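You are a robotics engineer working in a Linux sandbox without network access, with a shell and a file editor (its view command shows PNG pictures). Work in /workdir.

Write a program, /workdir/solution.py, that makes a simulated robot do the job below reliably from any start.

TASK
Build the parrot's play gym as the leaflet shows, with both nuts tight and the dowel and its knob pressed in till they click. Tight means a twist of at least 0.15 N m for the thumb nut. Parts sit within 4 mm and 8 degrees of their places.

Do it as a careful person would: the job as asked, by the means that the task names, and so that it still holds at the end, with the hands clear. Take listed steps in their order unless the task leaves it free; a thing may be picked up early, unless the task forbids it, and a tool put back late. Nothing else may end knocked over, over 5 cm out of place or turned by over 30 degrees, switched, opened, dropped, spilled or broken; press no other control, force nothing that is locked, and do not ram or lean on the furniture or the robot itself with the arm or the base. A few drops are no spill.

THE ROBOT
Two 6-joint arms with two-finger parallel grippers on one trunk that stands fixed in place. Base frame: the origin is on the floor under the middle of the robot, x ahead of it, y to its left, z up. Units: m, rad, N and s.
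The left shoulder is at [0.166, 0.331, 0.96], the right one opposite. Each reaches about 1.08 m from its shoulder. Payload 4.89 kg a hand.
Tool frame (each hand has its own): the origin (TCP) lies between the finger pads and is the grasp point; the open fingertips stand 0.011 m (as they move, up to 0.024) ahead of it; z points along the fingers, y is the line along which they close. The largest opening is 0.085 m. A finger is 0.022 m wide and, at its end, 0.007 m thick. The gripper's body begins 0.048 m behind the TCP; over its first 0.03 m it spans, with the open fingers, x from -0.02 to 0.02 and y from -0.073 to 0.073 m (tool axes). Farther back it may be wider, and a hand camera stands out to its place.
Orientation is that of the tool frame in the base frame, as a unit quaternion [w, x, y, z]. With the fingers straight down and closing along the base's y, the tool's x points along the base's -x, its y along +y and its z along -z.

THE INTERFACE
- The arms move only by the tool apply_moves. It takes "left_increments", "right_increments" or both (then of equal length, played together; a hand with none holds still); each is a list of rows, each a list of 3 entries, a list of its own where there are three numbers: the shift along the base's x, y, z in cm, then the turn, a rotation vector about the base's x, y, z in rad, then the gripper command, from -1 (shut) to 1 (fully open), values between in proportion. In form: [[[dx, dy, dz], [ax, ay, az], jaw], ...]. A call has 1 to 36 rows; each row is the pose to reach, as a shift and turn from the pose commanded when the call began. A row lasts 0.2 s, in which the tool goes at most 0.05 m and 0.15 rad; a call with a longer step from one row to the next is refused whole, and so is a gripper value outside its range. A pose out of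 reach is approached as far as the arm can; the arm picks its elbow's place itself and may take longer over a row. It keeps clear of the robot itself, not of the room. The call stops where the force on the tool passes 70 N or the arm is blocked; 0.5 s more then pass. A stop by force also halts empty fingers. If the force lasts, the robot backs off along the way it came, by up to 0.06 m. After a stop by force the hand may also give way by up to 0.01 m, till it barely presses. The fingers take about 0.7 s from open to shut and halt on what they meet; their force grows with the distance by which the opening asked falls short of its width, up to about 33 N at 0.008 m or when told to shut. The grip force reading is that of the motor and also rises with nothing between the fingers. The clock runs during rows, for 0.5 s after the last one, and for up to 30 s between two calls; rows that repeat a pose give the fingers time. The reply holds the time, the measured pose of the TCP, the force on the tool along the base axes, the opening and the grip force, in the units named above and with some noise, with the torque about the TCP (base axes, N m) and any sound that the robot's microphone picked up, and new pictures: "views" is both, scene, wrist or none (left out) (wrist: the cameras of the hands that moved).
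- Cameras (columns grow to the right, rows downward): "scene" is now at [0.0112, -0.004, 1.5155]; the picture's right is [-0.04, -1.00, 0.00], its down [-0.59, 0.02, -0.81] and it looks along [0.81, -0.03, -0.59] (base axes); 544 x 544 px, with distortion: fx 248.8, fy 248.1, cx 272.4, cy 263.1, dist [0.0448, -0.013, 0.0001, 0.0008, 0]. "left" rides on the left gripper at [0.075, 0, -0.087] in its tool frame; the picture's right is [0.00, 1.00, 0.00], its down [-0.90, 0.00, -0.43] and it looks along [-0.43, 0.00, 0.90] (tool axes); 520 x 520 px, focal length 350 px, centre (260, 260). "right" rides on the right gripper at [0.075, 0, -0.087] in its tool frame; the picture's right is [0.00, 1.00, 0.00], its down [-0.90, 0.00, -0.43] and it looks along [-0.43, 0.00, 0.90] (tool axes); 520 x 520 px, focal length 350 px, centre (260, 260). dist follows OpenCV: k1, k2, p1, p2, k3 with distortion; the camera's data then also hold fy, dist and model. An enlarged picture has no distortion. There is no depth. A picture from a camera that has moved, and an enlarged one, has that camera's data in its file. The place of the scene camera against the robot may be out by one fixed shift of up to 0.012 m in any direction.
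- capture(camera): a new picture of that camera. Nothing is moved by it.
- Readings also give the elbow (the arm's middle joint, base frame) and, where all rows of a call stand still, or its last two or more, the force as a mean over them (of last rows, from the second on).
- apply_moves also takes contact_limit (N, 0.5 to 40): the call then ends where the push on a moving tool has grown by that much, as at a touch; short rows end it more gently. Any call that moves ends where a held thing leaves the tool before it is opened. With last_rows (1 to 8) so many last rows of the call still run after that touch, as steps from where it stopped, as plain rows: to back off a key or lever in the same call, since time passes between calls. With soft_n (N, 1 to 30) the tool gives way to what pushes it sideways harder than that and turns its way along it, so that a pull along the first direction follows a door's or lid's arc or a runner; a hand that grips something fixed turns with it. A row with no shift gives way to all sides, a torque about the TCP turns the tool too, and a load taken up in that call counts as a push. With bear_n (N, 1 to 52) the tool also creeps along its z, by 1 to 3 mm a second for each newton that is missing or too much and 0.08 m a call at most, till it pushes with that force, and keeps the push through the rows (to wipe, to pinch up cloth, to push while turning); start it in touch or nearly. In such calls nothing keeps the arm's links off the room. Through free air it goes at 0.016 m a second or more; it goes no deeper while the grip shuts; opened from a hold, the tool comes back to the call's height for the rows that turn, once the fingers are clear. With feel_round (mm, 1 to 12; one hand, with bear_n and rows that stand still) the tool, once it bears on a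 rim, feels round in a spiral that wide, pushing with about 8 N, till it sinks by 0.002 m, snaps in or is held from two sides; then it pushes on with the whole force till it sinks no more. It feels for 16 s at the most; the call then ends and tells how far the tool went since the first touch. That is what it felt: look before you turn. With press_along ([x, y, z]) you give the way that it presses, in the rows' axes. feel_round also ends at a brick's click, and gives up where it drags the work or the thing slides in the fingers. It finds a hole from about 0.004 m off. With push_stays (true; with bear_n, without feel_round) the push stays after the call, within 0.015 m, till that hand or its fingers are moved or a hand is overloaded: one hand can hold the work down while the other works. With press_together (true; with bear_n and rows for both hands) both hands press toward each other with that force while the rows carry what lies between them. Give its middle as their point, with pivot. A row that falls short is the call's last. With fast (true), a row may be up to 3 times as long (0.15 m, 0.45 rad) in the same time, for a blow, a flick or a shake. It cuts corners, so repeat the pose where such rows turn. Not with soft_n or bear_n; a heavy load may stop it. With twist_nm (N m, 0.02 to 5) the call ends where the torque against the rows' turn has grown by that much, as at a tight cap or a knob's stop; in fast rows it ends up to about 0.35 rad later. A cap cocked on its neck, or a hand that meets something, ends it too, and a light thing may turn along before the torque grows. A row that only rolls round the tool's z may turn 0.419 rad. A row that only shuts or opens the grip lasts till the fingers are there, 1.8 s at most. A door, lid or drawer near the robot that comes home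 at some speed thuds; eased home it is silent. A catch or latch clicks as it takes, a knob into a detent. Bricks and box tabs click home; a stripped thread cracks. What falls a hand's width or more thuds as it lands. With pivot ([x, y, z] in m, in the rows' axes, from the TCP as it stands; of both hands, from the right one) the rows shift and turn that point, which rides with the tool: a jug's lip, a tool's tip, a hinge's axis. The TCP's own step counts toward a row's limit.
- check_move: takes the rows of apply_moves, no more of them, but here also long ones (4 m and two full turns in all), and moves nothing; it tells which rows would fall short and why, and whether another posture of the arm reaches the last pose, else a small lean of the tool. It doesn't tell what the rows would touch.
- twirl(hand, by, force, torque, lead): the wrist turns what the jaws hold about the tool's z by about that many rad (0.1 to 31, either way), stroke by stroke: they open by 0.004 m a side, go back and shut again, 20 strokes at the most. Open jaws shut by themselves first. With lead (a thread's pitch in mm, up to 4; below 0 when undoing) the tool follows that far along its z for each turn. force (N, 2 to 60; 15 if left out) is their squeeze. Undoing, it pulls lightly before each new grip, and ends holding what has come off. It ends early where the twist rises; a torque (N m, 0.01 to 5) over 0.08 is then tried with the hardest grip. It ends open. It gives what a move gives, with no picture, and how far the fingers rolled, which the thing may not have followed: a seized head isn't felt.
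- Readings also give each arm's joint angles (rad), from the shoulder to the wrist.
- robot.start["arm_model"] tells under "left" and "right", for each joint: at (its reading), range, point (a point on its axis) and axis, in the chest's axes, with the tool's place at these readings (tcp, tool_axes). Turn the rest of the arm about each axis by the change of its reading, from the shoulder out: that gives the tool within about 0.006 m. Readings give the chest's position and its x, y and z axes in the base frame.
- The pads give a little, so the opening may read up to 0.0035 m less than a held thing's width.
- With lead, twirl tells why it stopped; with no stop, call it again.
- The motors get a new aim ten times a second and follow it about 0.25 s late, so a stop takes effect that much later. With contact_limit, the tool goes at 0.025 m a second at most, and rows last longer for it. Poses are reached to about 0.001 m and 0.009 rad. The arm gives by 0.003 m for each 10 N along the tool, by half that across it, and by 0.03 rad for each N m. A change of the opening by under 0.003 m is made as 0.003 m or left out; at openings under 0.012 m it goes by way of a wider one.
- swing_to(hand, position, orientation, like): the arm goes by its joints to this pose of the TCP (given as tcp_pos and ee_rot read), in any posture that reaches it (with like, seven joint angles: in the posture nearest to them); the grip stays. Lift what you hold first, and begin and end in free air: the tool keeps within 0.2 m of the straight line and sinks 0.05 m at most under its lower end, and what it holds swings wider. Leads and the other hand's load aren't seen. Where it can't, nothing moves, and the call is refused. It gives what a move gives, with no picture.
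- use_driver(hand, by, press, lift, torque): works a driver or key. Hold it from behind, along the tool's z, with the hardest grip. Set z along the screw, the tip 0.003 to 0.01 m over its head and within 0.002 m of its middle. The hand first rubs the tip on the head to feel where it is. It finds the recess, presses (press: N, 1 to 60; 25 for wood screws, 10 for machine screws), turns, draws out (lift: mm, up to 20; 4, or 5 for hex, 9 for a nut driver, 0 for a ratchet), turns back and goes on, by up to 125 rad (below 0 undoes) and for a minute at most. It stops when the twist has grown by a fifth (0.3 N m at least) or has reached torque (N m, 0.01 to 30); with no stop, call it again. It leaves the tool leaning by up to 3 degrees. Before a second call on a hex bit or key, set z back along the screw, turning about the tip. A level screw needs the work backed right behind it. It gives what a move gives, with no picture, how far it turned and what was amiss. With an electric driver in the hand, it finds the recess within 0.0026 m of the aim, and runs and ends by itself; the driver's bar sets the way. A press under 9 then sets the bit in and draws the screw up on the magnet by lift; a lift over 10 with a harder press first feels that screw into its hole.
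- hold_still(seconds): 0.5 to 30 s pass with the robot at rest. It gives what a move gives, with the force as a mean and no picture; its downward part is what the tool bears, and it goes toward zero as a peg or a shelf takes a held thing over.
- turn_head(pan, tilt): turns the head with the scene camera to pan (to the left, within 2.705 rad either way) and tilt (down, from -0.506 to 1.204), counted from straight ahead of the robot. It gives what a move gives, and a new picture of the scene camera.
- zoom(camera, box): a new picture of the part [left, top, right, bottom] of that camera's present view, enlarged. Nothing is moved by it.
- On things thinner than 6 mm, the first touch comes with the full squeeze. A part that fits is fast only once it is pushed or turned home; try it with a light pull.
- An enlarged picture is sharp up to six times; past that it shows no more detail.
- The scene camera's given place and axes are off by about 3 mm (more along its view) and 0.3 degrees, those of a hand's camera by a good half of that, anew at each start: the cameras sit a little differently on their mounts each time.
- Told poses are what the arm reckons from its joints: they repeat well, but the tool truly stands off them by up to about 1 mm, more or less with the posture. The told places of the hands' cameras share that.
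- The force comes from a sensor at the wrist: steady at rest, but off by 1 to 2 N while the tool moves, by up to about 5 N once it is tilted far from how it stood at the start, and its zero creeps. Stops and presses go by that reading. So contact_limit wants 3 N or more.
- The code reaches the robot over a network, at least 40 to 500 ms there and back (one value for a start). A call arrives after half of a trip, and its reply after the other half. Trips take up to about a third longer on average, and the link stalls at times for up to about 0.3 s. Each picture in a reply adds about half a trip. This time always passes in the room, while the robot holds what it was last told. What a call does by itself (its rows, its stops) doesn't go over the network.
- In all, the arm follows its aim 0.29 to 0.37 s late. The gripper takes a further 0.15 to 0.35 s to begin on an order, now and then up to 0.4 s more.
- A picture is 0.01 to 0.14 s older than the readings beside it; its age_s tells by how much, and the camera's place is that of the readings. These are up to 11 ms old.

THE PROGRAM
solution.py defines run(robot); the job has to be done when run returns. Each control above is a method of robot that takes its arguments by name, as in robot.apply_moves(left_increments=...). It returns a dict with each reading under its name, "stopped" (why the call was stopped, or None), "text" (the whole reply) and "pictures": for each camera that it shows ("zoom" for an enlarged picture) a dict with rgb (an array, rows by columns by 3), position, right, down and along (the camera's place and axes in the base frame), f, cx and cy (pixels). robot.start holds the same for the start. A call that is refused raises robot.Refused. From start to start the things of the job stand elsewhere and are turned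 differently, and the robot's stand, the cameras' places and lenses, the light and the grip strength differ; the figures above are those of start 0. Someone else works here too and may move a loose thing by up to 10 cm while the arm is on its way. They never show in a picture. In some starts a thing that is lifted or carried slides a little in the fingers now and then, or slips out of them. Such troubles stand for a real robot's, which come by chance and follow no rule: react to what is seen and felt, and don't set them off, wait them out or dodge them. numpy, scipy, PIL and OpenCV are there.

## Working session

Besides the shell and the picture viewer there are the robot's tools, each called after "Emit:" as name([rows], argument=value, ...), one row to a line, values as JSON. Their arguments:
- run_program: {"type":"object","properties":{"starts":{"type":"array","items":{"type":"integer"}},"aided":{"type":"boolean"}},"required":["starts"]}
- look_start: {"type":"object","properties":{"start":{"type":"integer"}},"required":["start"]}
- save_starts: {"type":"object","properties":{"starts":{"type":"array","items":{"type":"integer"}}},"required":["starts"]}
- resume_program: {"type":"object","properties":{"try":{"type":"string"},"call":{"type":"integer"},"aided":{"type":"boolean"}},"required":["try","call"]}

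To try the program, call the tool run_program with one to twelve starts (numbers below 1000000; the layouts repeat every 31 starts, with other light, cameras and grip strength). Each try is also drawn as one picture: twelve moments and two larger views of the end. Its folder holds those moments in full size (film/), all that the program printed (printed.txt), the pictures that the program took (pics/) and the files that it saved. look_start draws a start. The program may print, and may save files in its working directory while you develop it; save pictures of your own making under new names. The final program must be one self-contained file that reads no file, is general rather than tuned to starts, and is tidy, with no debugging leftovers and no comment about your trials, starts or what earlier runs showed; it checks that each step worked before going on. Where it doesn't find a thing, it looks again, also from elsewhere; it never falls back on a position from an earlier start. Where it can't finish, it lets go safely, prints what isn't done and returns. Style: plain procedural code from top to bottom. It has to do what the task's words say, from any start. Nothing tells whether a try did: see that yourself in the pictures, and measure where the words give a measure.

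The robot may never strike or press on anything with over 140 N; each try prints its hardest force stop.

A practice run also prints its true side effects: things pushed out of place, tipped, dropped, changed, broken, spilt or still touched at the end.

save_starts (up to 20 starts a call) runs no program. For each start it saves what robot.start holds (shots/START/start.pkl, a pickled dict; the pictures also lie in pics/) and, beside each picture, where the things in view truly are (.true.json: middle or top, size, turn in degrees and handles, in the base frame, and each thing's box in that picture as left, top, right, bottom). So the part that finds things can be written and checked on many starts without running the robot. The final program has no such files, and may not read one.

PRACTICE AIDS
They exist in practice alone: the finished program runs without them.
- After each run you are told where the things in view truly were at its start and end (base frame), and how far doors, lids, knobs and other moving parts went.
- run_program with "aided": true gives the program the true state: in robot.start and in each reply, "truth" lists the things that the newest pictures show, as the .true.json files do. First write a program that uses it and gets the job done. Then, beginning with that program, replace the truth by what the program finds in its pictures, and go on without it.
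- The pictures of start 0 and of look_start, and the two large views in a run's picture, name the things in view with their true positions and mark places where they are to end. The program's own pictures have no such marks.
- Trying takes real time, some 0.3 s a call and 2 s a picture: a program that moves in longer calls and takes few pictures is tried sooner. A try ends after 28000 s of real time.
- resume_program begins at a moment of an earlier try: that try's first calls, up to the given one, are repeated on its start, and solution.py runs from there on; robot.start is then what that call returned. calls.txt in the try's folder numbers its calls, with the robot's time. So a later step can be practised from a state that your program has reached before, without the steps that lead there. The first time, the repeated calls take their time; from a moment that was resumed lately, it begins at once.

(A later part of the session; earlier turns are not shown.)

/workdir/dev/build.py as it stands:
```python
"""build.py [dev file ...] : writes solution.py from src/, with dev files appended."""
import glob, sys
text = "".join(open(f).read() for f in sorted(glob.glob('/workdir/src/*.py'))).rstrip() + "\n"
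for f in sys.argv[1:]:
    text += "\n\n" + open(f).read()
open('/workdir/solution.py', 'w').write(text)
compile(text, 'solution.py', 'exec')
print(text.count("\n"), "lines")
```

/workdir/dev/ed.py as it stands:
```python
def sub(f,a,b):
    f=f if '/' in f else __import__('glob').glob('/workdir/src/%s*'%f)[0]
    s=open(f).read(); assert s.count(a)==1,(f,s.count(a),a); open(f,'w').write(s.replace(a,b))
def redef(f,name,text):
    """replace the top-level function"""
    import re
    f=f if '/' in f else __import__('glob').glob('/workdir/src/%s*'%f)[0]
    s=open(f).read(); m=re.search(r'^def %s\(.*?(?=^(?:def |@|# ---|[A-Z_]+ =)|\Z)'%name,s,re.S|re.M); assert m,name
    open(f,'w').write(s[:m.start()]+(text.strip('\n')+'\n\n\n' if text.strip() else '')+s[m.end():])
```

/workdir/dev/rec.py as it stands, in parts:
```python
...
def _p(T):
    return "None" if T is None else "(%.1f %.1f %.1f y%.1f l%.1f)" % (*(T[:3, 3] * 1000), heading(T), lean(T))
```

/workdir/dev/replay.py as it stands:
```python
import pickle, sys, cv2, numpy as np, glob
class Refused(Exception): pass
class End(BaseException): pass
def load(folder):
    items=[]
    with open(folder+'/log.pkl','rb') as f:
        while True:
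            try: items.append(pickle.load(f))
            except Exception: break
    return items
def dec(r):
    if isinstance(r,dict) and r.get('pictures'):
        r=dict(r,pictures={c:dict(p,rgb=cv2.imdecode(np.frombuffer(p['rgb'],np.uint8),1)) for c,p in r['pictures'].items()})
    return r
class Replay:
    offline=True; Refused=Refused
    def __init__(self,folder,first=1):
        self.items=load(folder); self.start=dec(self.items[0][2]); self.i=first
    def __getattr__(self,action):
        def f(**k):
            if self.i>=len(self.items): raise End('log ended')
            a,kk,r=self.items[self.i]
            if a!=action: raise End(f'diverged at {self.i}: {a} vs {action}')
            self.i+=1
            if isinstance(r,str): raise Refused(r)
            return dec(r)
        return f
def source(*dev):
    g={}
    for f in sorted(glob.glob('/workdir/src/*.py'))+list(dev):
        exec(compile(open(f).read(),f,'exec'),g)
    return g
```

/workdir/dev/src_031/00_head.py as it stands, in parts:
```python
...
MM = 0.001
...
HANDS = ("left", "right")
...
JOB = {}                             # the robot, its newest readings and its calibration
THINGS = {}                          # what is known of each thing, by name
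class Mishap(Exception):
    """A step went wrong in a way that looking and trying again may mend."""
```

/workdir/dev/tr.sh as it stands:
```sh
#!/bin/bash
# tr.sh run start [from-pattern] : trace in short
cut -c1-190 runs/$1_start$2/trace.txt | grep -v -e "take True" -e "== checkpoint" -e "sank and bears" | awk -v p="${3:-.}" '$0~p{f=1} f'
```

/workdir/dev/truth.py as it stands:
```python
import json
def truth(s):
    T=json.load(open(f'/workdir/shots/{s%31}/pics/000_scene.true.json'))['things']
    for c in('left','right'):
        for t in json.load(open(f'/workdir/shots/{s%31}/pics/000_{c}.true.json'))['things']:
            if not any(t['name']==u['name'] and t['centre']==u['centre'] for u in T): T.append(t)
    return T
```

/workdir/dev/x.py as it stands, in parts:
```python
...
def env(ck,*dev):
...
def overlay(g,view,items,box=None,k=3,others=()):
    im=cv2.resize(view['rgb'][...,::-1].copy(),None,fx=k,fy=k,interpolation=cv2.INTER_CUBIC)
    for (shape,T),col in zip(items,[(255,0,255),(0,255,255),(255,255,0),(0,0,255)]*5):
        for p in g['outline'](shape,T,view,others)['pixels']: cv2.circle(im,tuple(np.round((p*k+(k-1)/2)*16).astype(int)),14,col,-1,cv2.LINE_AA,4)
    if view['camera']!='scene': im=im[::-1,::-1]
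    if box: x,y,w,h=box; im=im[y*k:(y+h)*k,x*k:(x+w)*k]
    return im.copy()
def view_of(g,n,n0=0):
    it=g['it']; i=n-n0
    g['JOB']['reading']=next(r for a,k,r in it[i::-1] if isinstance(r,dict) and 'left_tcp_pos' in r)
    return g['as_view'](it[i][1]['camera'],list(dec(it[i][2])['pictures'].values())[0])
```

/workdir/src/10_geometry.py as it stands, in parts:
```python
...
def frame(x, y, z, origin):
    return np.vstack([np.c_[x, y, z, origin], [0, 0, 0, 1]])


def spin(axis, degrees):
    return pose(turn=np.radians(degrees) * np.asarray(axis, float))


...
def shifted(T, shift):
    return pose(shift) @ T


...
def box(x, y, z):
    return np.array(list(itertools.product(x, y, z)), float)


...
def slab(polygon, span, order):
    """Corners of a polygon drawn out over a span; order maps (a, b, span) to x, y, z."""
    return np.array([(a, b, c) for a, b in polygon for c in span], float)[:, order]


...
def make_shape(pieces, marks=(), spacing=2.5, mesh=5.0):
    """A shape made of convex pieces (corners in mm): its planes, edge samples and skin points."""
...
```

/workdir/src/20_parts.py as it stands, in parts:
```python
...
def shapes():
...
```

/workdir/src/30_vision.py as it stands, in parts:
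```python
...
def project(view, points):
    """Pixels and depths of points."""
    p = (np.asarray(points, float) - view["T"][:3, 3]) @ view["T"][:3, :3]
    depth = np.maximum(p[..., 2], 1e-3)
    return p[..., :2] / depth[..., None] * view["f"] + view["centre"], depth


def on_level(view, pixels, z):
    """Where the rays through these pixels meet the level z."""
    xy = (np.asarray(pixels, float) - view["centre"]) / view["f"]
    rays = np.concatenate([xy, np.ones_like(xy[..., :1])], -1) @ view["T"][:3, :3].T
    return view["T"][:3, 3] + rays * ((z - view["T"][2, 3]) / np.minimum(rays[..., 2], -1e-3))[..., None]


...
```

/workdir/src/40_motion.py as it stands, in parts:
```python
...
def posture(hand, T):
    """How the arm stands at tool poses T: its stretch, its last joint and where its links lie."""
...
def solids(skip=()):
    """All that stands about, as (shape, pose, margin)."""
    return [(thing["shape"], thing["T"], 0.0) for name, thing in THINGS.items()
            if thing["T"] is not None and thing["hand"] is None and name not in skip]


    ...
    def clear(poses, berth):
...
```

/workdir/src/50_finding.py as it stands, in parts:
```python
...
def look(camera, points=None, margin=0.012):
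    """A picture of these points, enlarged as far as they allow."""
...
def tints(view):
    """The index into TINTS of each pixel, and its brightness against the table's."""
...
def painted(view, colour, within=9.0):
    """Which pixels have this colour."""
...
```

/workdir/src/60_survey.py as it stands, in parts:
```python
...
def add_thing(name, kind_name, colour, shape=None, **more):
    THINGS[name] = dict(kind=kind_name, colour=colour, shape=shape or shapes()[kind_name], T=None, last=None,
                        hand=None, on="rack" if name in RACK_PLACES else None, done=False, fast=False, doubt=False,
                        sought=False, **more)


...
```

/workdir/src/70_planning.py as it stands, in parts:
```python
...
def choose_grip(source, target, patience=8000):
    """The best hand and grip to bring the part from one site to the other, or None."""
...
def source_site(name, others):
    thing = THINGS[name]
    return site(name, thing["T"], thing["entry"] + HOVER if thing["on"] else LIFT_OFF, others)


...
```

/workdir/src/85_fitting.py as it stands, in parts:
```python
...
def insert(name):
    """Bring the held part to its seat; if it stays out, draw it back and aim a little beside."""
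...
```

View /workdir/dev/a.png

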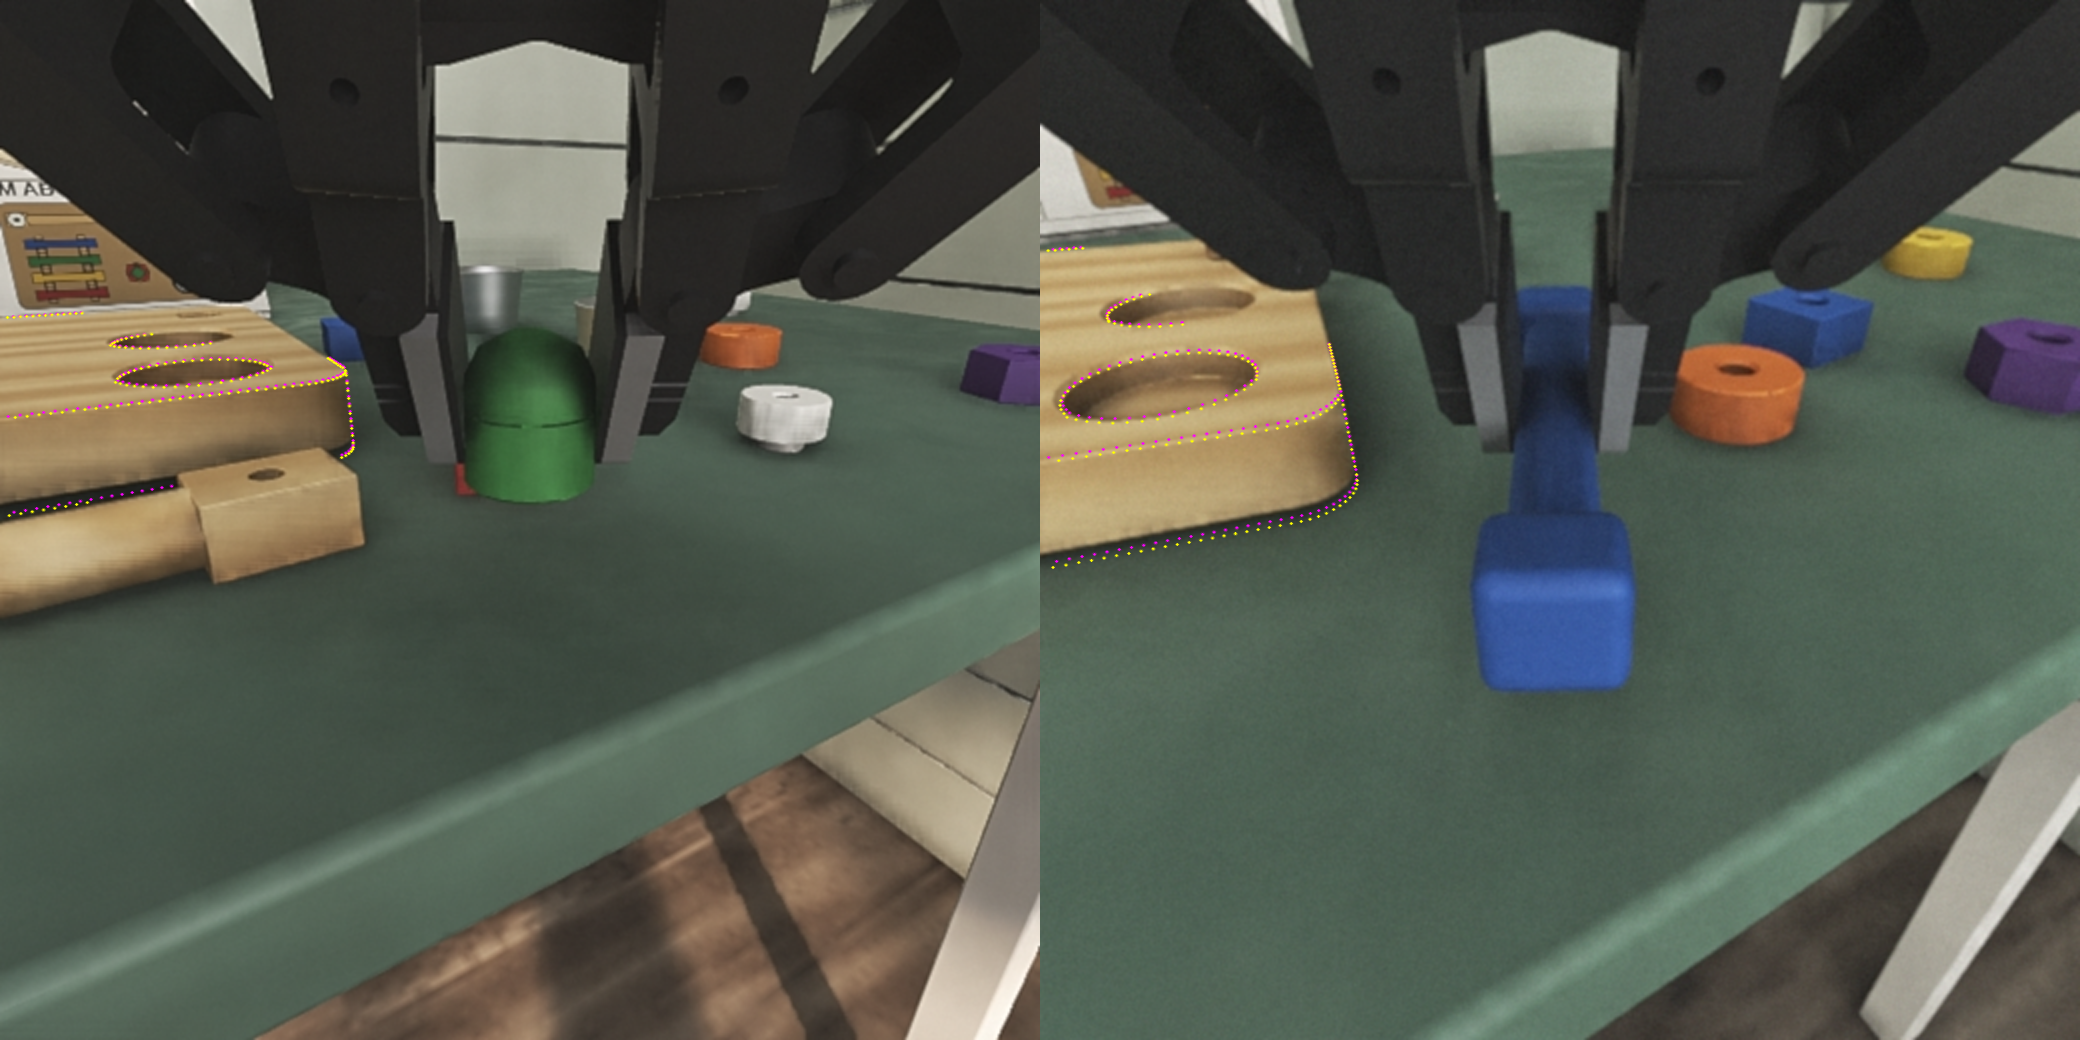

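```bash
cd /workdir; ls runs/032_start84/pics/*.png | xargs -n1 basename | sed 's/.png//' | tr '\n' ' '; python - <<'E'
import cv2,numpy as np,glob
al=sorted(glob.glob('runs/032_start84/pics/*.png'))
fs=[f for f in al if any(k in f for k in ('039_','040_','043_','045_'))]+al[-8:-6]+al[-4:-3]
fs=fs[-6:]
ims=[cv2.resize(cv2.imread(f),(430,430)) for f in fs]
for im,f in zip(ims,fs): cv2.putText(im,f[-14:],(5,18),0,0.6,(0,255,255),1)
cv2.imwrite('dev/a.png',np.vstack([np.hstack(ims[:3]),np.hstack(ims[3:])]))
E
sed -n 1,12p runs/027_start53/trace.txt | cut -c1-200; cat runs/027_start53/printed.txt | tail -5
```

```text
000_left 000_right 000_scene 004_scene 005_zoom 006_zoom 007_zoom 011_right 013_right 016_right 019_right 023_left 026_left 028_left 031_left 033_zoom 035_zoom 036_zoom 037_zoom 039_zoom 040_zoom 043_zoom 045_zoom 049_zoom 052_zoom 056_zoom 059_zoom 060_zoom 061_zoom 063_left 072_left 074_left 081_left 084_zoom 085_zoom 086_zoom 088_left 097_left 099_left 105_left 107_zoom 108_zoom 109_zoom 111_right 118_right 121_right 125_right 128_zoom 129_zoom 130_zoom 131_zoom 132_zoom 133_zoom 136_zoom 138_zoom 140_zoom 141_zoom 142_zoom 145_zoom 147_zoom 149_zoom 150_zoom 151_zoom 154_zoom 156_zoom 158_zoom 159_zoom 160_zoom 163_zoom 165_zoom 167_zoom 168_zoom 169_zoom 172_zoom 174_zoom 176_zoom 177_zoom 178_zoom 181_zoom 183_zoom 185_zoom 186_zoom 187_zoom 190_zoom 192_zoom [25 65s] cameras True ERR(-0.3 -0.8 1.0 t0)
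[32 87s]  confirm scene ['(1042 -346 749 y-2 l0)'] -> (1043 -347 749 y-2 l0) 0.07 flat ['0.07']
[67 195s]  locate right nut False None None 
[69 199s]  confirm scene ['(938 -312 754 y9 l0)'] -> (941 -313 754 y9 l0) 0.87 flat ['0.87']
[69 199s]  locate green knob True (941 -313 754 y9 l0) None true?
[71 202s]  confirm scene ['(1007 -341 759 y7 l0)'] -> (1005 -340 759 y7 l0) 0.88 flat ['0.88']
[71 202s]  locate front cup True (1005 -340 759 y7 l0) None ERR(-0.8 0.0 0.5 t0)
[71 202s] == checkpoint stock
[75 237s]  stock
[75 237s] == checkpoint right post
[75 237s] plan right post left c2.4 t40 a4 undr s0.555 -> t40 a-5 undr s0.767  grip [-16.   0.  69.] (1s)
[77 242s]  sight right post True d(-0.3 0.3 0.0 | 0.0 0.0 0.0) ERR(1.0 -0.3 0.5 t0)
there is no grip for the left ladder side
there is no grip for the left ladder side
gave up left ladder side
the dowel has slipped out of the fingers
Not built in: blue block, orange wheel, purple hexagon, yellow wheel, red block, green knob, back cup, front cup
```

View /workdir/dev/a.png

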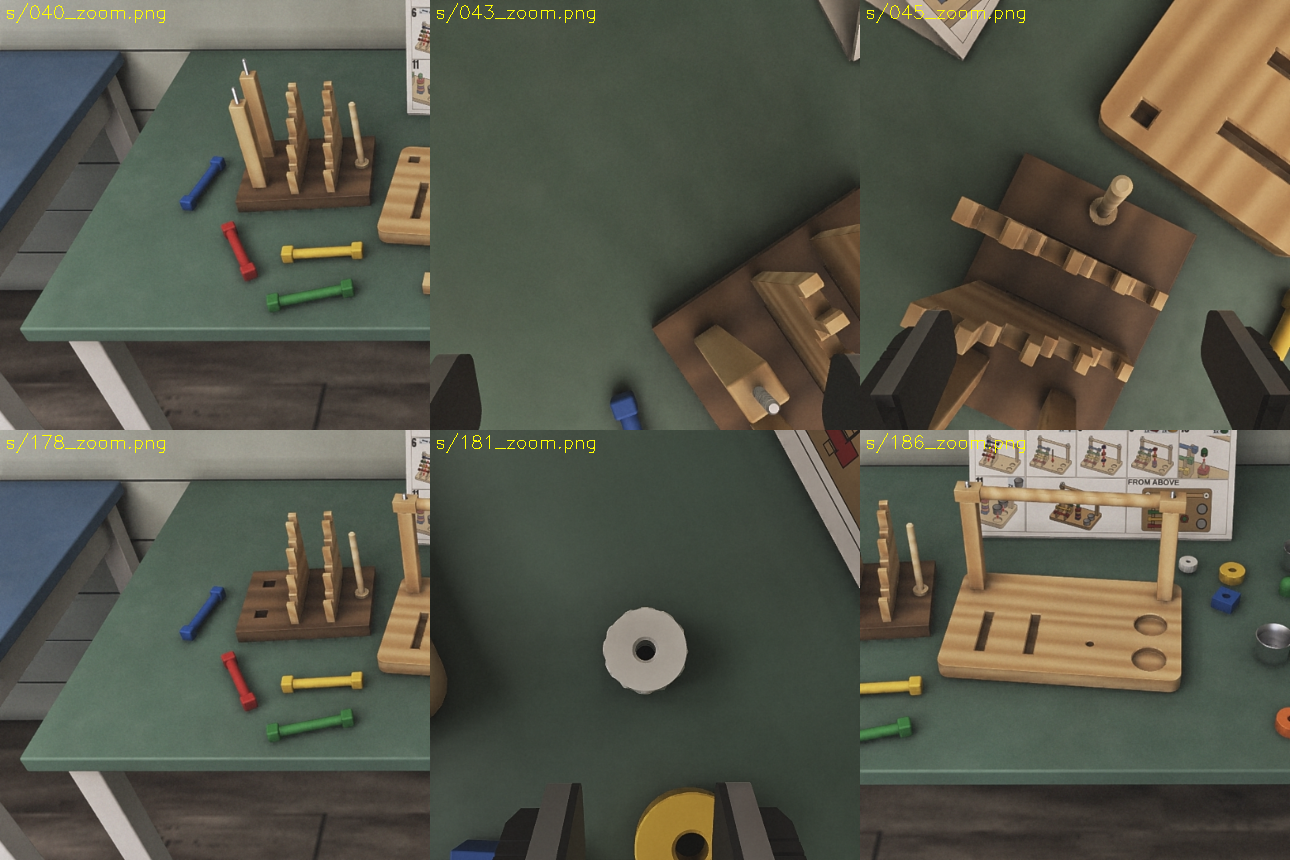

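```bash
cd /workdir; echo '{"until":"left nut"}' > dev/cfg.json; python dev/build.py dev/rec.py dev/trace.py dev/t_steps.py; cat dev/x.py; cat dev/dry.py | head -70
```

```text
2775 lines
import sys; sys.path.insert(0,'dev')
from replay import *
def env(ck,*dev):
    g={'_CFG':{}}
    for f in sorted(glob.glob('/workdir/src/*.py'))+['dev/rec.py','dev/trace.py',*dev]: exec(compile(open(f).read(),f,'exec'),g)
    things,job,n=pickle.load(open(ck,'rb'))
    folder=ck.split('/ck/')[0]; it=load(folder)
    for t in things.values():
        if t['kind'] in g['shapes'](): t['shape']=g['shapes']()[t['kind']]
    g['THINGS'].update(things); g['JOB'].update(job)
    g['JOB']['reading']=next(r for a,k,r in it[n::-1] if isinstance(r,dict) and 'left_tcp_pos' in r)
    g['JOB']['robot']=g['_Rec'](Replay(folder,n+1)); g['JOB']['n0']=job.get('n0',0)+n
    g['it']=it
    return g
def overlay(g,view,items,box=None,k=3,others=()):
    im=cv2.resize(view['rgb'][...,::-1].copy(),None,fx=k,fy=k,interpolation=cv2.INTER_CUBIC)
    for (shape,T),col in zip(items,[(255,0,255),(0,255,255),(255,255,0),(0,0,255)]*5):
        for p in g['outline'](shape,T,view,others)['pixels']: cv2.circle(im,tuple(np.round((p*k+(k-1)/2)*16).astype(int)),14,col,-1,cv2.LINE_AA,4)
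    if view['camera']!='scene': im=im[::-1,::-1]
    if box: x,y,w,h=box; im=im[y*k:(y+h)*k,x*k:(x+w)*k]
    return im.copy()
def view_of(g,n,n0=0):
    it=g['it']; i=n-n0
    g['JOB']['reading']=next(r for a,k,r in it[i::-1] if isinstance(r,dict) and 'left_tcp_pos' in r)
    return g['as_view'](it[i][1]['camera'],list(dec(it[i][2])['pictures'].values())[0])
"""Kinematic dry run of the planner on true layouts."""
import sys,time,pickle; sys.path.insert(0,'dev')
from replay import *
from truth import truth
g=source('dev/rec.py'); globals().update(g); _p=g['_p']
NM={'play gym base':'base','long perch':'perch','blue chew block':'blue block','red chew block':'red block','purple chew block':'purple hexagon','orange chew wheel':'orange wheel','yellow chew wheel':'yellow wheel'}
def put_tool(hand,T):
    q=Rotation.from_matrix(T[:3,:3]).as_quat()
    JOB['reading'][hand+'_tcp_pos']=T[:3,3]; JOB['reading'][hand+'_ee_rot']=q[[3,0,1,2]]
def layout(s):
    class R: start=pickle.load(open(f'shots/{s%31}/start.pkl','rb'))
    set_up(R)
    for h in HANDS: put_tool(h,PARKED[h])
    tr=truth(s); cups=['back cup','front cup']; nuts=['left nut','right nut']
    for t in tr:
        n=NM.get(t['name'],t['name'])
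        if n=='feed cup': n=cups.pop(0) if cups else None
        if n and 'nut' in n: n=nuts.pop(0) if nuts else None
        if n in THINGS and n!='dowel':
            sh=THINGS[n]['shape']; THINGS[n]['T']=pose([*t['centre'][:2],0.74-sh['low'][2]])@spin(Z,t['yaw']+90)
    posts=sorted([t for t in tr if t['name']=='perch post'],key=lambda t:t['centre'][0])
    yaw=np.degrees(np.arctan2(*(np.array(posts[1]['centre'])-posts[0]['centre'])[1::-1]))
    R_=pose([*posts[0]['centre'][:2],0.74])@spin(Z,yaw)@pose([0.035,-0.068,0])
    THINGS['rack'].update(T=R_,shape=shapes()['rack'])
    for n,p in RACK_PLACES.items(): THINGS[n].update(T=R_@pose(np.array([*p,RACK_TOP])*MM),on='rack')
    JOB['table outline']=np.array([(0.575,-0.62),(1.33,-0.62),(1.33,0.64),(0.575,0.64)],np.float32); JOB['right end']=-0.77
    b=THINGS['base']['T']
    add_thing('leaflet','leaflet','white',make_shape([slab([(-6,0),(-6,8),(150,275),(260,275),(260,0)],(-218,218),[0,2,1])],spacing=50,mesh=15))
    THINGS['leaflet']['T'],JOB['table outline']=pickle.load(open('dev/leaf.pkl','rb'))[s]; JOB['right end']=JOB['table outline'][:,1].min()-0.15
    rng=np.random.default_rng(s)
    for n,t in THINGS.items():
        while t['T'] is None:
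            T=pose([rng.uniform(0.66,1.05),rng.uniform(-0.45,-0.1),0.74-t['shape']['low'][2]])
            if room(t['shape'],T,solids(),0.016)>=0.016 and level_under(T[:3,3])<0.741: t['T']=T
    a,b=THINGS['left nut'],THINGS['right nut']
    if a['T'][1,3]<b['T'][1,3]: a['T'],b['T']=b['T'],a['T']
def desc(hand,T):
    f=T[:3,2]; return "t%.0f a%.0f %s s%.3f"%(np.degrees(np.arccos(min(1,-f[2]))),np.degrees(np.arctan2(f[1],f[0])),'over' if T[2,0]>0.05 else 'undr',posture(hand,T)['stretch'])
def disturb(s,what,out):
    if what:
        rng=np.random.default_rng(s)
        for n in ([what] if what in THINGS else [n for n in ORDER if not THINGS[n]['on'] and rng.random()<0.3]):
            th=THINGS[n]; oth=solids([n]+[m for m in ORDER if THINGS[m]['on']==n])
            for _ in range(300):
                a=rng.uniform(0,2*np.pi); d=rng.uniform(0.05,0.1)*np.array([np.cos(a),np.sin(a),0])
                T=shifted(th['T']@spin(Z,rng.uniform(-20,20)),d)
                if room(th['shape'],T,oth,0.008)>=0.008 and all(on_table(p,0.01) for p in apply(T,th['shape']['cloud'])[::7]):
                    settle(n,T); out.append('moved %s %s'%(n,_p(T)) if what in THINGS else n); break
    if remoteness(THINGS['base']['T'])>LONG_REACH:
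        sh=best_shift(remoteness,solids(['base'])); out.append('remote %.3f %s'%(remoteness(THINGS['base']['T']),sh if sh is None else sh.round(2)))
        if sh is not None: settle('base',shifted(THINGS['base']['T'],sh))
def plot(path='dev/a.png'):
    im=np.full((760,1300,3),255,np.uint8)
    px=lambda p:np.c_[650-p[:,1]*1000,1300-p[:,0]*1000].astype(np.int32)
    cv2.polylines(im,[px(JOB['table outline'])],True,(0,0,0))
    for n,t in THINGS.items():
        if t['T'] is None: continue
        for c in t['shape']['corners']: cv2.polylines(im,[cv2.convexHull(px(apply(t['T'],c)))],True,(0,0,200))
        cv2.putText(im,n,tuple(map(int,px(t['T'][None,:3,3])[0])),0,0.4,(200,0,0))
    cv2.imwrite(path,im)
if __name__=='__main__':
  def _ld(name,T): out.append('EARLY %s %s'%(name,_p(T))); THINGS[name]['T']=T
  g.update(take=lambda *a:True,lay_down=_ld)
  verbose='-v' in sys.argv
  what=next((a[2:] for a in sys.argv if a.startswith('--')),None)
  for s in [int(a) for a in sys.argv[1:] if a[0]!='-']:
    layout(s%31); out=[]; t00=time.time()
    disturb(s,what,out)
    for name in ORDER:
        if not THINGS[name]['on']:
```

Emit:
run_program(starts=[84], aided=true)

```text
start 84: the program ran to its end; ended at 425 s after 146 calls; force stops 0; side effects: none; picture: runs/033_start84/film.png
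truly, at the start (base frame, m): play gym base middle [0.849, 0.015, 0.752], turned -95.0 degrees; perch post middle [0.873, 0.374, 0.841], turned -86.0 degrees; perch post middle [0.948, 0.38, 0.841], turned -86.0 degrees; long perch middle [0.67, -0.044, 0.749], turned -94.0 degrees; ladder side middle [0.912, 0.321, 0.814], turned -86.0 degrees; ladder side middle [0.916, 0.267, 0.814], turned -86.0 degrees; red rung middle [0.743, 0.376, 0.749], turned 31.0 degrees; yellow rung middle [0.738, 0.256, 0.749], turned -86.0 degrees; green rung middle [0.659, 0.257, 0.749], turned -75.0 degrees; blue rung middle [0.89, 0.472, 0.749], turned 170.0 degrees; blue chew block middle [0.914, -0.217, 0.749], turned -33.0 degrees; orange chew wheel middle [0.678, -0.267, 0.748], turned 67.0 degrees; purple chew block middle [0.709, -0.439, 0.749], turned -141.0 degrees; yellow chew wheel middle [0.978, -0.235, 0.748], turned -5.0 degrees; red chew block middle [0.863, -0.438, 0.749], turned 96.0 degrees; feed cup middle [1.006, -0.34, 0.758], turned 95.0 degrees
truly, at the end (base frame, m): play gym base middle [0.846, 0.012, 0.752], turned -95.0 degrees; perch post middle [0.901, -0.129, 0.844], turned -95.0 degrees; perch post middle [0.926, 0.14, 0.844], turned -96.0 degrees; long perch middle [0.914, 0.005, 0.924], turned -95.0 degrees; ladder side middle [0.912, 0.321, 0.814], turned -86.0 degrees; ladder side middle [0.916, 0.267, 0.814], turned -86.0 degrees; red rung middle [0.743, 0.376, 0.749], turned 31.0 degrees; yellow rung middle [0.738, 0.256, 0.749], turned -86.0 degrees; green rung middle [0.659, 0.257, 0.749], turned -75.0 degrees; blue rung middle [0.89, 0.472, 0.749], turned 170.0 degrees; blue chew block middle [0.914, -0.217, 0.749], turned -33.0 degrees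; orange chew wheel middle [0.678, -0.267, 0.748], turned 67.0 degrees; purple chew block middle [0.709, -0.439, 0.749], turned -141.0 degrees; yellow chew wheel middle [0.978, -0.235, 0.748], turned -5.0 degrees; red chew block middle [0.863, -0.438, 0.749], turned 96.0 degrees; feed cup middle [1.006, -0.34, 0.758], turned 95.0 degrees
the perch has shifted too far in the fingers
the perch has shifted too far in the fingers
Not built in: left nut, right nut, right ladder side, left ladder side, red rung, yellow rung, green rung, blue rung, dowel, blue block, orange wheel, purple hexagon, yellow wheel, red block, green knob, back cup, front cup
```

```bash
cd /workdir; dev/tr.sh 033 84 | cut -c1-170; ls runs/033_start84/ck; sed -n 70,100p dev/dry.py
```

```text
[25 66s] cameras True ERR(0.5 -0.1 1.2 t0)
[32 88s]  confirm scene ['(1046 -359 749 y2 l0)'] -> None 0.00 all [] own 42
[43 128s]  confirm right ['(999 -172 749 y0 l0)'] -> (998 -171 749 y0 l0) 0.86 all ['0.86', '0.81', '0.80', '0.85', '0.82'] own 61
[43 128s]  locate right nut True (998 -171 749 y0 l0) None true?
[45 132s]  confirm scene ['(1015 -342 759 y-3 l0)'] -> (1006 -340 759 y-3 l0) 0.95 all ['0.95', '0.67', '0.85', '0.83'] own 89
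[45 132s]  locate front cup True (1006 -340 759 y-3 l0) None ERR(0.1 -0.2 0.7 t0)
[45 132s] plan ASKEW left nut None
[49 166s]  stock
[49 166s] plan right post left c2.4 t40 a4 undr s0.554 -> t40 a-5 undr s0.767  grip [-16.   0.  69.] (1s)
[51 171s]  sight right post True d(0.0 0.0 0.0 | 0.0 0.0 -0.1) ERR(1.0 0.1 0.7 t0)
[58 192s]  in hand 0.81 0.74 d(-0.7 -0.4 0.0 | 0.0 0.0 -0.0) ERR(-0.2 0.3 -0.5 t0)
[58 192s]  base True d(-2.9 0.4 -0.0 | 0.0 0.0 0.1) ERR(-2.4 0.3 1.2 t0)
[60 195s]  in hand 0.80 0.73 d(0.1 0.0 0.0 | -0.0 -0.0 -0.0) ERR(-0.6 0.2 -0.4 t0)
[61 199s]  lower short 13.4 dF [ 0.7 -0.5  1.4] stopped
[62 201s]  bear 10 {} d(-1.4 -0.3 -7.4 | -0.1 0.5 -0.0) F[-0.7 -1.3 -0.6] T[ 0.01 -0.06  0.06] o22.0 short 5.8
[63 218s]   text: the left tool went since the first touch: [0.0014, -0.0028, -0.0021]
[63 218s]  bear 12 {'feel_round': 4} d(1.5 -3.0 -9.2 | 0.6 -0.7 1.0) F[1.3 7.1 7.6] T[ 0.39 -0.4  -0.07] o22.0 short -3.2
[68 224s]  base True d(-3.6 -3.2 0.0 | 0.0 0.0 -0.3) ERR(-2.7 -0.2 1.2 t0)
[68 224s]  inspect right post True 0.89 (rival 0.86) d(0.4 -0.4 -0.1 | 0.0 -0.1 0.2) ERR(-2.8 -0.0 1.7 t0)
[72 231s]  stock
[72 231s] plan left post left c1.2 t10 a4 undr s0.756 -> t10 a-5 undr s0.776  grip [ -1.   0. 145.] (0s)
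[74 236s]  sight left post True d(-0.6 -0.1 0.0 | 0.0 0.0 -0.7) ERR(0.2 -0.5 0.7 t0)
[81 256s]  in hand 0.76 0.71 d(-0.2 -0.6 -0.0 | 0.1 -0.0 -0.0) ERR(-0.4 -0.1 -0.2 t0)
[81 256s]  base True d(1.7 -0.0 0.0 | 0.0 0.0 -0.0) ERR(-1.0 -0.2 1.2 t0)
[83 258s]  in hand 0.80 0.75 d(0.1 0.1 -0.0 | 0.1 -0.0 -0.0) ERR(0.0 -0.6 0.1 t0)
[84 264s]  lower short -1.0 dF [-0.7 -0.2  5.2] -
[88 268s]  inspect left post True 0.93 (rival 0.88) d(0.8 -0.0 -1.0 | -0.1 -0.0 -0.5) ERR(-0.5 -0.6 1.7 t0)
[92 273s]  stock
[92 273s] plan perch right c3.4 t12 a51 undr s0.525 -> t12 a50 undr s0.794  grip [ -3. -57.  31.] (0s)
[94 278s]  sight perch True d(0.5 -0.8 0.0 | 0.0 0.0 -0.0) ERR(0.6 -0.0 0.7 t0)
[100 293s]  in hand 0.84 0.76 d(-0.0 0.6 0.0 | -0.0 -0.0 0.1) ERR(0.6 -0.8 0.6 t0)
[100 293s]  base True d(1.5 0.1 0.0 | 0.0 0.0 0.0) ERR(0.4 -0.3 1.2 t0)
[100 293s] MISHAP in line_up the perch has shifted too far in the fingers
[105 308s]  stock
[108 321s]  in hand 0.93 0.85 d(0.1 0.0 0.0 | -0.0 0.0 0.0) ERR(-0.2 -0.9 1.4 t0)
[108 321s] MISHAP in line_up the perch has shifted too far in the fingers
[113 336s]  stock
[113 336s] plan SHIFT perch right c0.3 t12 a-39 undr s0.635 -> t12 a-39 undr s0.635 STAGE(770.9 -41.4 765.7 y84.5 l0.0) grip [ 3. 57. 31.] (0s)
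[116 351s]  in hand 0.89 0.84 d(-0.2 0.0 0.0 | -0.0 0.0 -0.1) ERR(0.3 -0.2 0.7 t0)
[118 354s]  in hand 0.92 0.86 d(-0.1 -0.0 0.0 | -0.0 0.0 -0.0) ERR(0.4 -0.3 1.2 t0)
[119 357s]  lower short 0.4 dF [-0.3 -0.1  0.7] stopped
[127 371s]  confirm scene ['(771 -40 775 y85 l0)', '(771 -40 775 y85 l0)', '(752 -39 778 y86 l90)'] -> (771 -41 775 y85 l0) 0.96 all ['0.96', '0.96', '0.61', '0.96', '0.9
[127 371s]  locate perch True (771 -41 775 y85 l0) None ERR(0.9 -0.1 0.7 t0)
[127 371s]  stock
[127 371s] plan perch right c2.1 t16 a-57 undr s0.647 -> t16 a33 undr s0.768  grip [ -2. -61.  16.] (0s)
[129 387s]  sight perch True d(0.0 0.2 0.0 | 0.0 0.0 -0.0) ERR(1.0 0.1 0.7 t0)
[136 407s]  in hand 0.90 0.87 d(0.6 0.1 0.2 | -0.0 0.0 0.0) ERR(0.5 -0.3 1.4 t1)
[138 410s]  in hand 0.93 0.88 d(0.0 -0.0 0.0 | -0.0 0.0 0.0) ERR(0.5 -0.4 0.9 t0)
[139 415s]  lower short 0.3 dF [0.6 1.1 1.1] stopped
[142 419s]  inspect perch True 0.95 (rival 0.85) d(0.4 -0.3 0.5 | 0.4 0.5 0.2) ERR(-0.0 0.7 0.7 t0)
[146 424s]  stock
121.pkl
49.pkl
72.pkl
92.pkl
        if not THINGS[name]['on']:
            fetch_early(name)
    out.append('%.0fs'%(time.time()-t00))
    for name,*_ in leaflet_steps():
        th=THINGS[name]
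        if ORDER.index(name)<6 and remoteness(THINGS['base']['T'])>LONG_REACH:
            sh=best_shift(remoteness,solids(['base']+[m for m in ORDER if THINGS[m]['on']=='base']))
            if sh is not None: settle('base',shifted(THINGS['base']['T'],sh)); out.append('later %s %s'%(name,sh.round(2)))
        for k in range(3):
            t0=time.time()
            p=plan_move(name,solids([name])) or plan_shift(name, source_site(name, solids([name]))) or plan_askew(name)
            if p is None and ORDER.index(name)<6:
                sh=best_shift(lambda T:-room(th['shape'],th['T'],[(shapes()['base'],T,0)],0.03),solids(['base']+[m for m in ORDER if THINGS[m]['on']=='base']))
                if sh is not None: settle('base',shifted(THINGS['base']['T'],sh)); out.append('SLID %s'%sh.round(2)); continue
            if p is None: out.append('FAIL '+name); break
            p['T']=p['target']['T']
            if verbose: print(f"{name:18s} {p['hand']:5s} cost {p['cost']:.1f} {desc(p['hand'],p['take'])} -> {desc(p['hand'],p['leave'])} {'' if p['final'] else 'STAGE '+_p(p['T'])} grip {(inverse(p['T'])@p['leave'])[:3,3]*1000//1} {time.time()-t0:.1f}s")
            if not p['final']: out.append('stage %s %.1f'%(name,p['cost']))
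            elif p['cost']>6.5: out.append('%s %.1f'%(name,p['cost']))
            th.update(T=p['T'],on=None)
            if p['final']: break
        th.update(T=seat_pose(name),on='base',done=True)
    print(s,_p(THINGS['base']['T']),'%.0fs'%(time.time()-t00),out,flush=True)
```

```bash
cd /workdir; cat > dev/b1.py <<'E'
from x import *
import time
g=env('runs/033_start84/ck/49.pkl'); globals().update(g); _p=g['_p']
name='left nut'; th=THINGS[name]
for n,t in THINGS.items():
    if t['T'] is not None and not t['on']: print(n,_p(t['T']),end='; ')
print()
def tr(label,skip):
    t0=time.time()
    src=source_site(name,solids([name]+skip)); p=choose_grip(src,src)
    print(label, 'reachable',[int(np.isfinite(source_site(name,[])['costs'][h]).sum()) for h in HANDS], 'grip', p and (round(p['cost'],1),p['hand'],p['take'][:3,2].round(2), posture(p['hand'],p['take'])['stretch']), '%.0fs'%(time.time()-t0))
tr('all',[])
tr('no leaflet',['leaflet'])
tr('no wheel',['yellow wheel'])
tr('no block',['blue block'])
tr('no wheel, block',['yellow wheel','blue block'])
tr('no base',['base'])
tr('none',[n for n in THINGS])
E
OMP_NUM_THREADS=1 python dev/b1.py 2>&1 | tail
```

```text
base (849.5 14.9 740.7 y-5.3 l0.0); perch (670.1 -43.2 740.7 y175.8 l0.0); left nut (998.3 -171.0 740.7 y0.1 l0.0); right nut (759.3 -379.1 740.7 y-0.1 l0.0); red rung (743.1 376.0 750.2 y121.0 l0.0); yellow rung (739.1 256.1 750.2 y4.3 l0.0); green rung (659.2 259.1 750.2 y14.5 l0.0); blue rung (890.8 470.7 750.2 y79.6 l0.0); blue block (914.8 -217.8 740.7 y57.4 l0.0); orange wheel (679.1 -266.7 740.7 y-4.1 l0.0); purple hexagon (709.7 -439.8 740.7 y9.1 l0.0); yellow wheel (978.6 -236.1 740.7 y2.5 l0.0); red block (863.4 -438.8 740.7 y4.9 l0.0); green knob (942.8 -313.3 740.7 y6.7 l0.0); back cup (808.2 -265.6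 740.7 y-1.2 l0.0); front cup (1006.1 -340.2 740.7 y-3.1 l0.0); rack (913.9 308.8 740.7 y4.2 l0.0); leaflet (1045.2 -3.6 740.7 y-15.2 l0.0); 
all reachable [0, 774] grip None 2s
no leaflet reachable [0, 774] grip (np.float64(2.0), 'right', array([ 0.33,  0.09, -0.94]), array(0.7767)) 0s
no wheel reachable [0, 774] grip None 1s
no block reachable [0, 774] grip None 1s
no wheel, block reachable [0, 774] grip None 1s
no base reachable [0, 774] grip None 1s
none reachable [0, 774] grip (np.float64(2.0), 'right', array([ 0.33,  0.09, -0.94]), array(0.7767)) 0s
```

```bash
cd /workdir; cat > /tmp/e3.py <<'E'
import sys; sys.path.insert(0,'/workdir/dev')
from ed import *
redef('60','largest_patch','''
def largest_patch(mask, gaps):
    """The pixels round the rim of the mask's largest patch, once gaps of some pixels are closed; or None."""
    mask = cv2.morphologyEx(mask.astype(np.uint8), cv2.MORPH_CLOSE, np.ones((gaps, gaps)))
    mask = cv2.morphologyEx(mask, cv2.MORPH_OPEN, np.ones((3, 3)))
    return max(cv2.findContours(mask, cv2.RETR_EXTERNAL, cv2.CHAIN_APPROX_NONE)[0], key=cv2.contourArea, default=None)
''')
redef('60','find_table','''
def find_table():
    """Find the table top's outline and the leaflet; returns a view of all of it."""
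    view = look("scene", box((0.5, 1.4), (-0.8, 0.8), [JOB["table"]]))
    rim = largest_patch(painted(view, "table", 0.12) & (tints(view)[1] > -0.7), 5)
    if rim is None:
        raise Mishap("no table is in sight")
    JOB["table outline"] = on_level(view, cv2.convexHull(rim)[:, 0], JOB["table"])[:, :2].astype(np.float32)
    JOB["right end"] = JOB["table outline"][:, 1].min() - 0.15
    find_leaflet(view)
    return view


def front_edge(spots):
    """The straight line along which the most of the nearer spots lie: its normal, and its distance along that."""
    spots = spots[spots[:, 0] < spots[:, 0].min() + 0.16]
    normals = np.array([spin(Z, yaw)[:3, 0] for yaw in np.arange(-30, 30, 0.5)])
    distances = np.arange(0.5, 1.4, MM)
    counts = np.array([np.maximum(0, 0.006 - np.abs(spots @ normal - distances[:, None])).sum(1) for normal in normals])
    best = np.unravel_index(counts.argmax(), counts.shape)
    return normals[best[0]], distances[best[1]]
''')
redef('60','find_leaflet','''
def find_leaflet(view):
    """Enter the leaflet, and the room behind it where its stand is, as a thing to keep clear of."""
    corners = project(view, np.c_[JOB["table outline"], np.full(len(JOB["table outline"]), JOB["table"])])[0]
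    over_table = cv2.fillConvexPoly(np.zeros(view["rgb"].shape[:2], np.uint8), corners.astype(np.int32), 1)
    rim = largest_patch(painted(view, "white") & (cv2.erode(over_table, np.ones((11, 11))) > 0), 7)
    if rim is None or cv2.contourArea(cv2.convexHull(rim)) < 300:
        return
    spots = on_level(view, rim[:, 0], JOB["table"])
    back, distance = front_edge(spots)
    across, behind = np.cross(Z, back), spots @ back - distance
    ends = np.quantile(spots[(behind > -0.005) & (behind < 0.04)] @ across, (0, 1))
    half = np.ptp(ends) / MM / 2 + 8
    add_thing("leaflet", "leaflet", "white", make_shape(
        [slab([(-6, 0), (-6, 8), (150, 275), (260, 275), (260, 0)], (-half, half), [0, 2, 1])], spacing=50, mesh=15))
    THINGS["leaflet"]["T"] = frame(back, across, Z, back * distance + across * ends.mean() + Z * JOB["table"])
''')
E
python /tmp/e3.py; cat runs/032_start84/pics/005_zoom.json | head -c 700; echo; cat > dev/b2.py <<'E'
from x import *
import json,re,os
def src(d):
    g={}
    for f in sorted(glob.glob(d+'/*.py')): exec(compile(open(f).read(),f,'exec'),g)
    return g
old,new=src('/workdir/dev/src_031'),src('/workdir/src')
seen={}
for d in sorted(glob.glob('runs/0[123]*_start*')):
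    s=int(d.split('start')[1]); f=d+'/pics/005_zoom'
    if os.path.exists(f+'.png') and int(d[5:8])>=14: seen[s]=f
ims=[]
for s,f in sorted(seen.items(),key=lambda p:(p[0]%31,p[0])):
    j=json.load(open(f+'.json')); out=[]
    pic=dict(j,rgb=cv2.imread(f+'.png')[...,::-1].copy())
    for g in (old,new):
        g['JOB'].update({'table':0.74,'table tint':{},'correction':{'scene':np.eye(4)}}); g['THINGS'].clear()
        v=g['as_view']('scene',pic); g['look']=lambda *a,v=v:v
        g['find_table'](); L=g['THINGS'].get('leaflet')
        out.append((L['T'][0,3]*1000,L['T'][1,3]*1000,g['heading'](L['T']),L['shape']['high'][1]*1000))
    o,n=np.array(out)
    print('%d/%d: %.0f %.0f %.1f %.0f'%(s%31,s,*n), '(old %.0f %.0f %.1f %.0f)'%tuple(o) if (np.abs(o-n)>[4,5,1.2,5]).any() else '',end=' | ')
E
OMP_NUM_THREADS=1 python dev/b2.py 2>&1 | tail -5
```

```text
{"position": [0.0071, -0.0001, 1.5063], "right": [-0.0016, -1.0, 0.0], "down": [-0.6607, 0.001, -0.7507], "along": [0.7507, -0.0012, -0.6607], "f": 302.8, "cx": 274.9, "cy": 263.6, "age_s": 0.031}
8/70: 1097 24 1.5 225 (old 1097 25 1.0 216) | 11/73: 1081 104 -1.5 237 (old 1082 101 -1.0 228) | 14/76: 1034 55 3.0 223 (old 1033 56 2.9 215) | 15/77: 1087 46 3.0 224  | 16/78: 1098 -22 3.5 225 (old 1096 -20 3.2 216) | 17/79: 1095 -71 -1.5 224 (old 1094 -71 -1.0 216) | 18/80: 1065 -13 -2.5 226 (old 1044 -15 3.8 221) | 19/81: 1105 44 2.5 225 (old 1104 44 3.1 217) | 20/82: 1104 145 0.0 226 (old 1100 144 -1.0 219) | 21/83: 1070 181 0.0 237 (old 1074 182 -1.0 229) | 22/84: 1080 -36 -1.5 222 (old 1040 -7 -14.7 176) | 
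```

```bash
cd /workdir; cat > dev/b3.py <<'E'
from x import *
g=env('runs/033_start84/ck/49.pkl'); globals().update(g); _p=g['_p']
it=g['it']
v=view_of(g,58); T0=THINGS['base']['T']; T1=shifted(T0,[-0.0029,0.0004,0])
post=THINGS['right post']; post['hand']='left'
im=overlay(g,v,[(shapes()['base'],T0),(shapes()['base'],T1)],k=2,others=solids(['base']))
cv2.imwrite('dev/a.png',im[200:])
E
OMP_NUM_THREADS=1 python dev/b3.py
```

```text
(no output)
```

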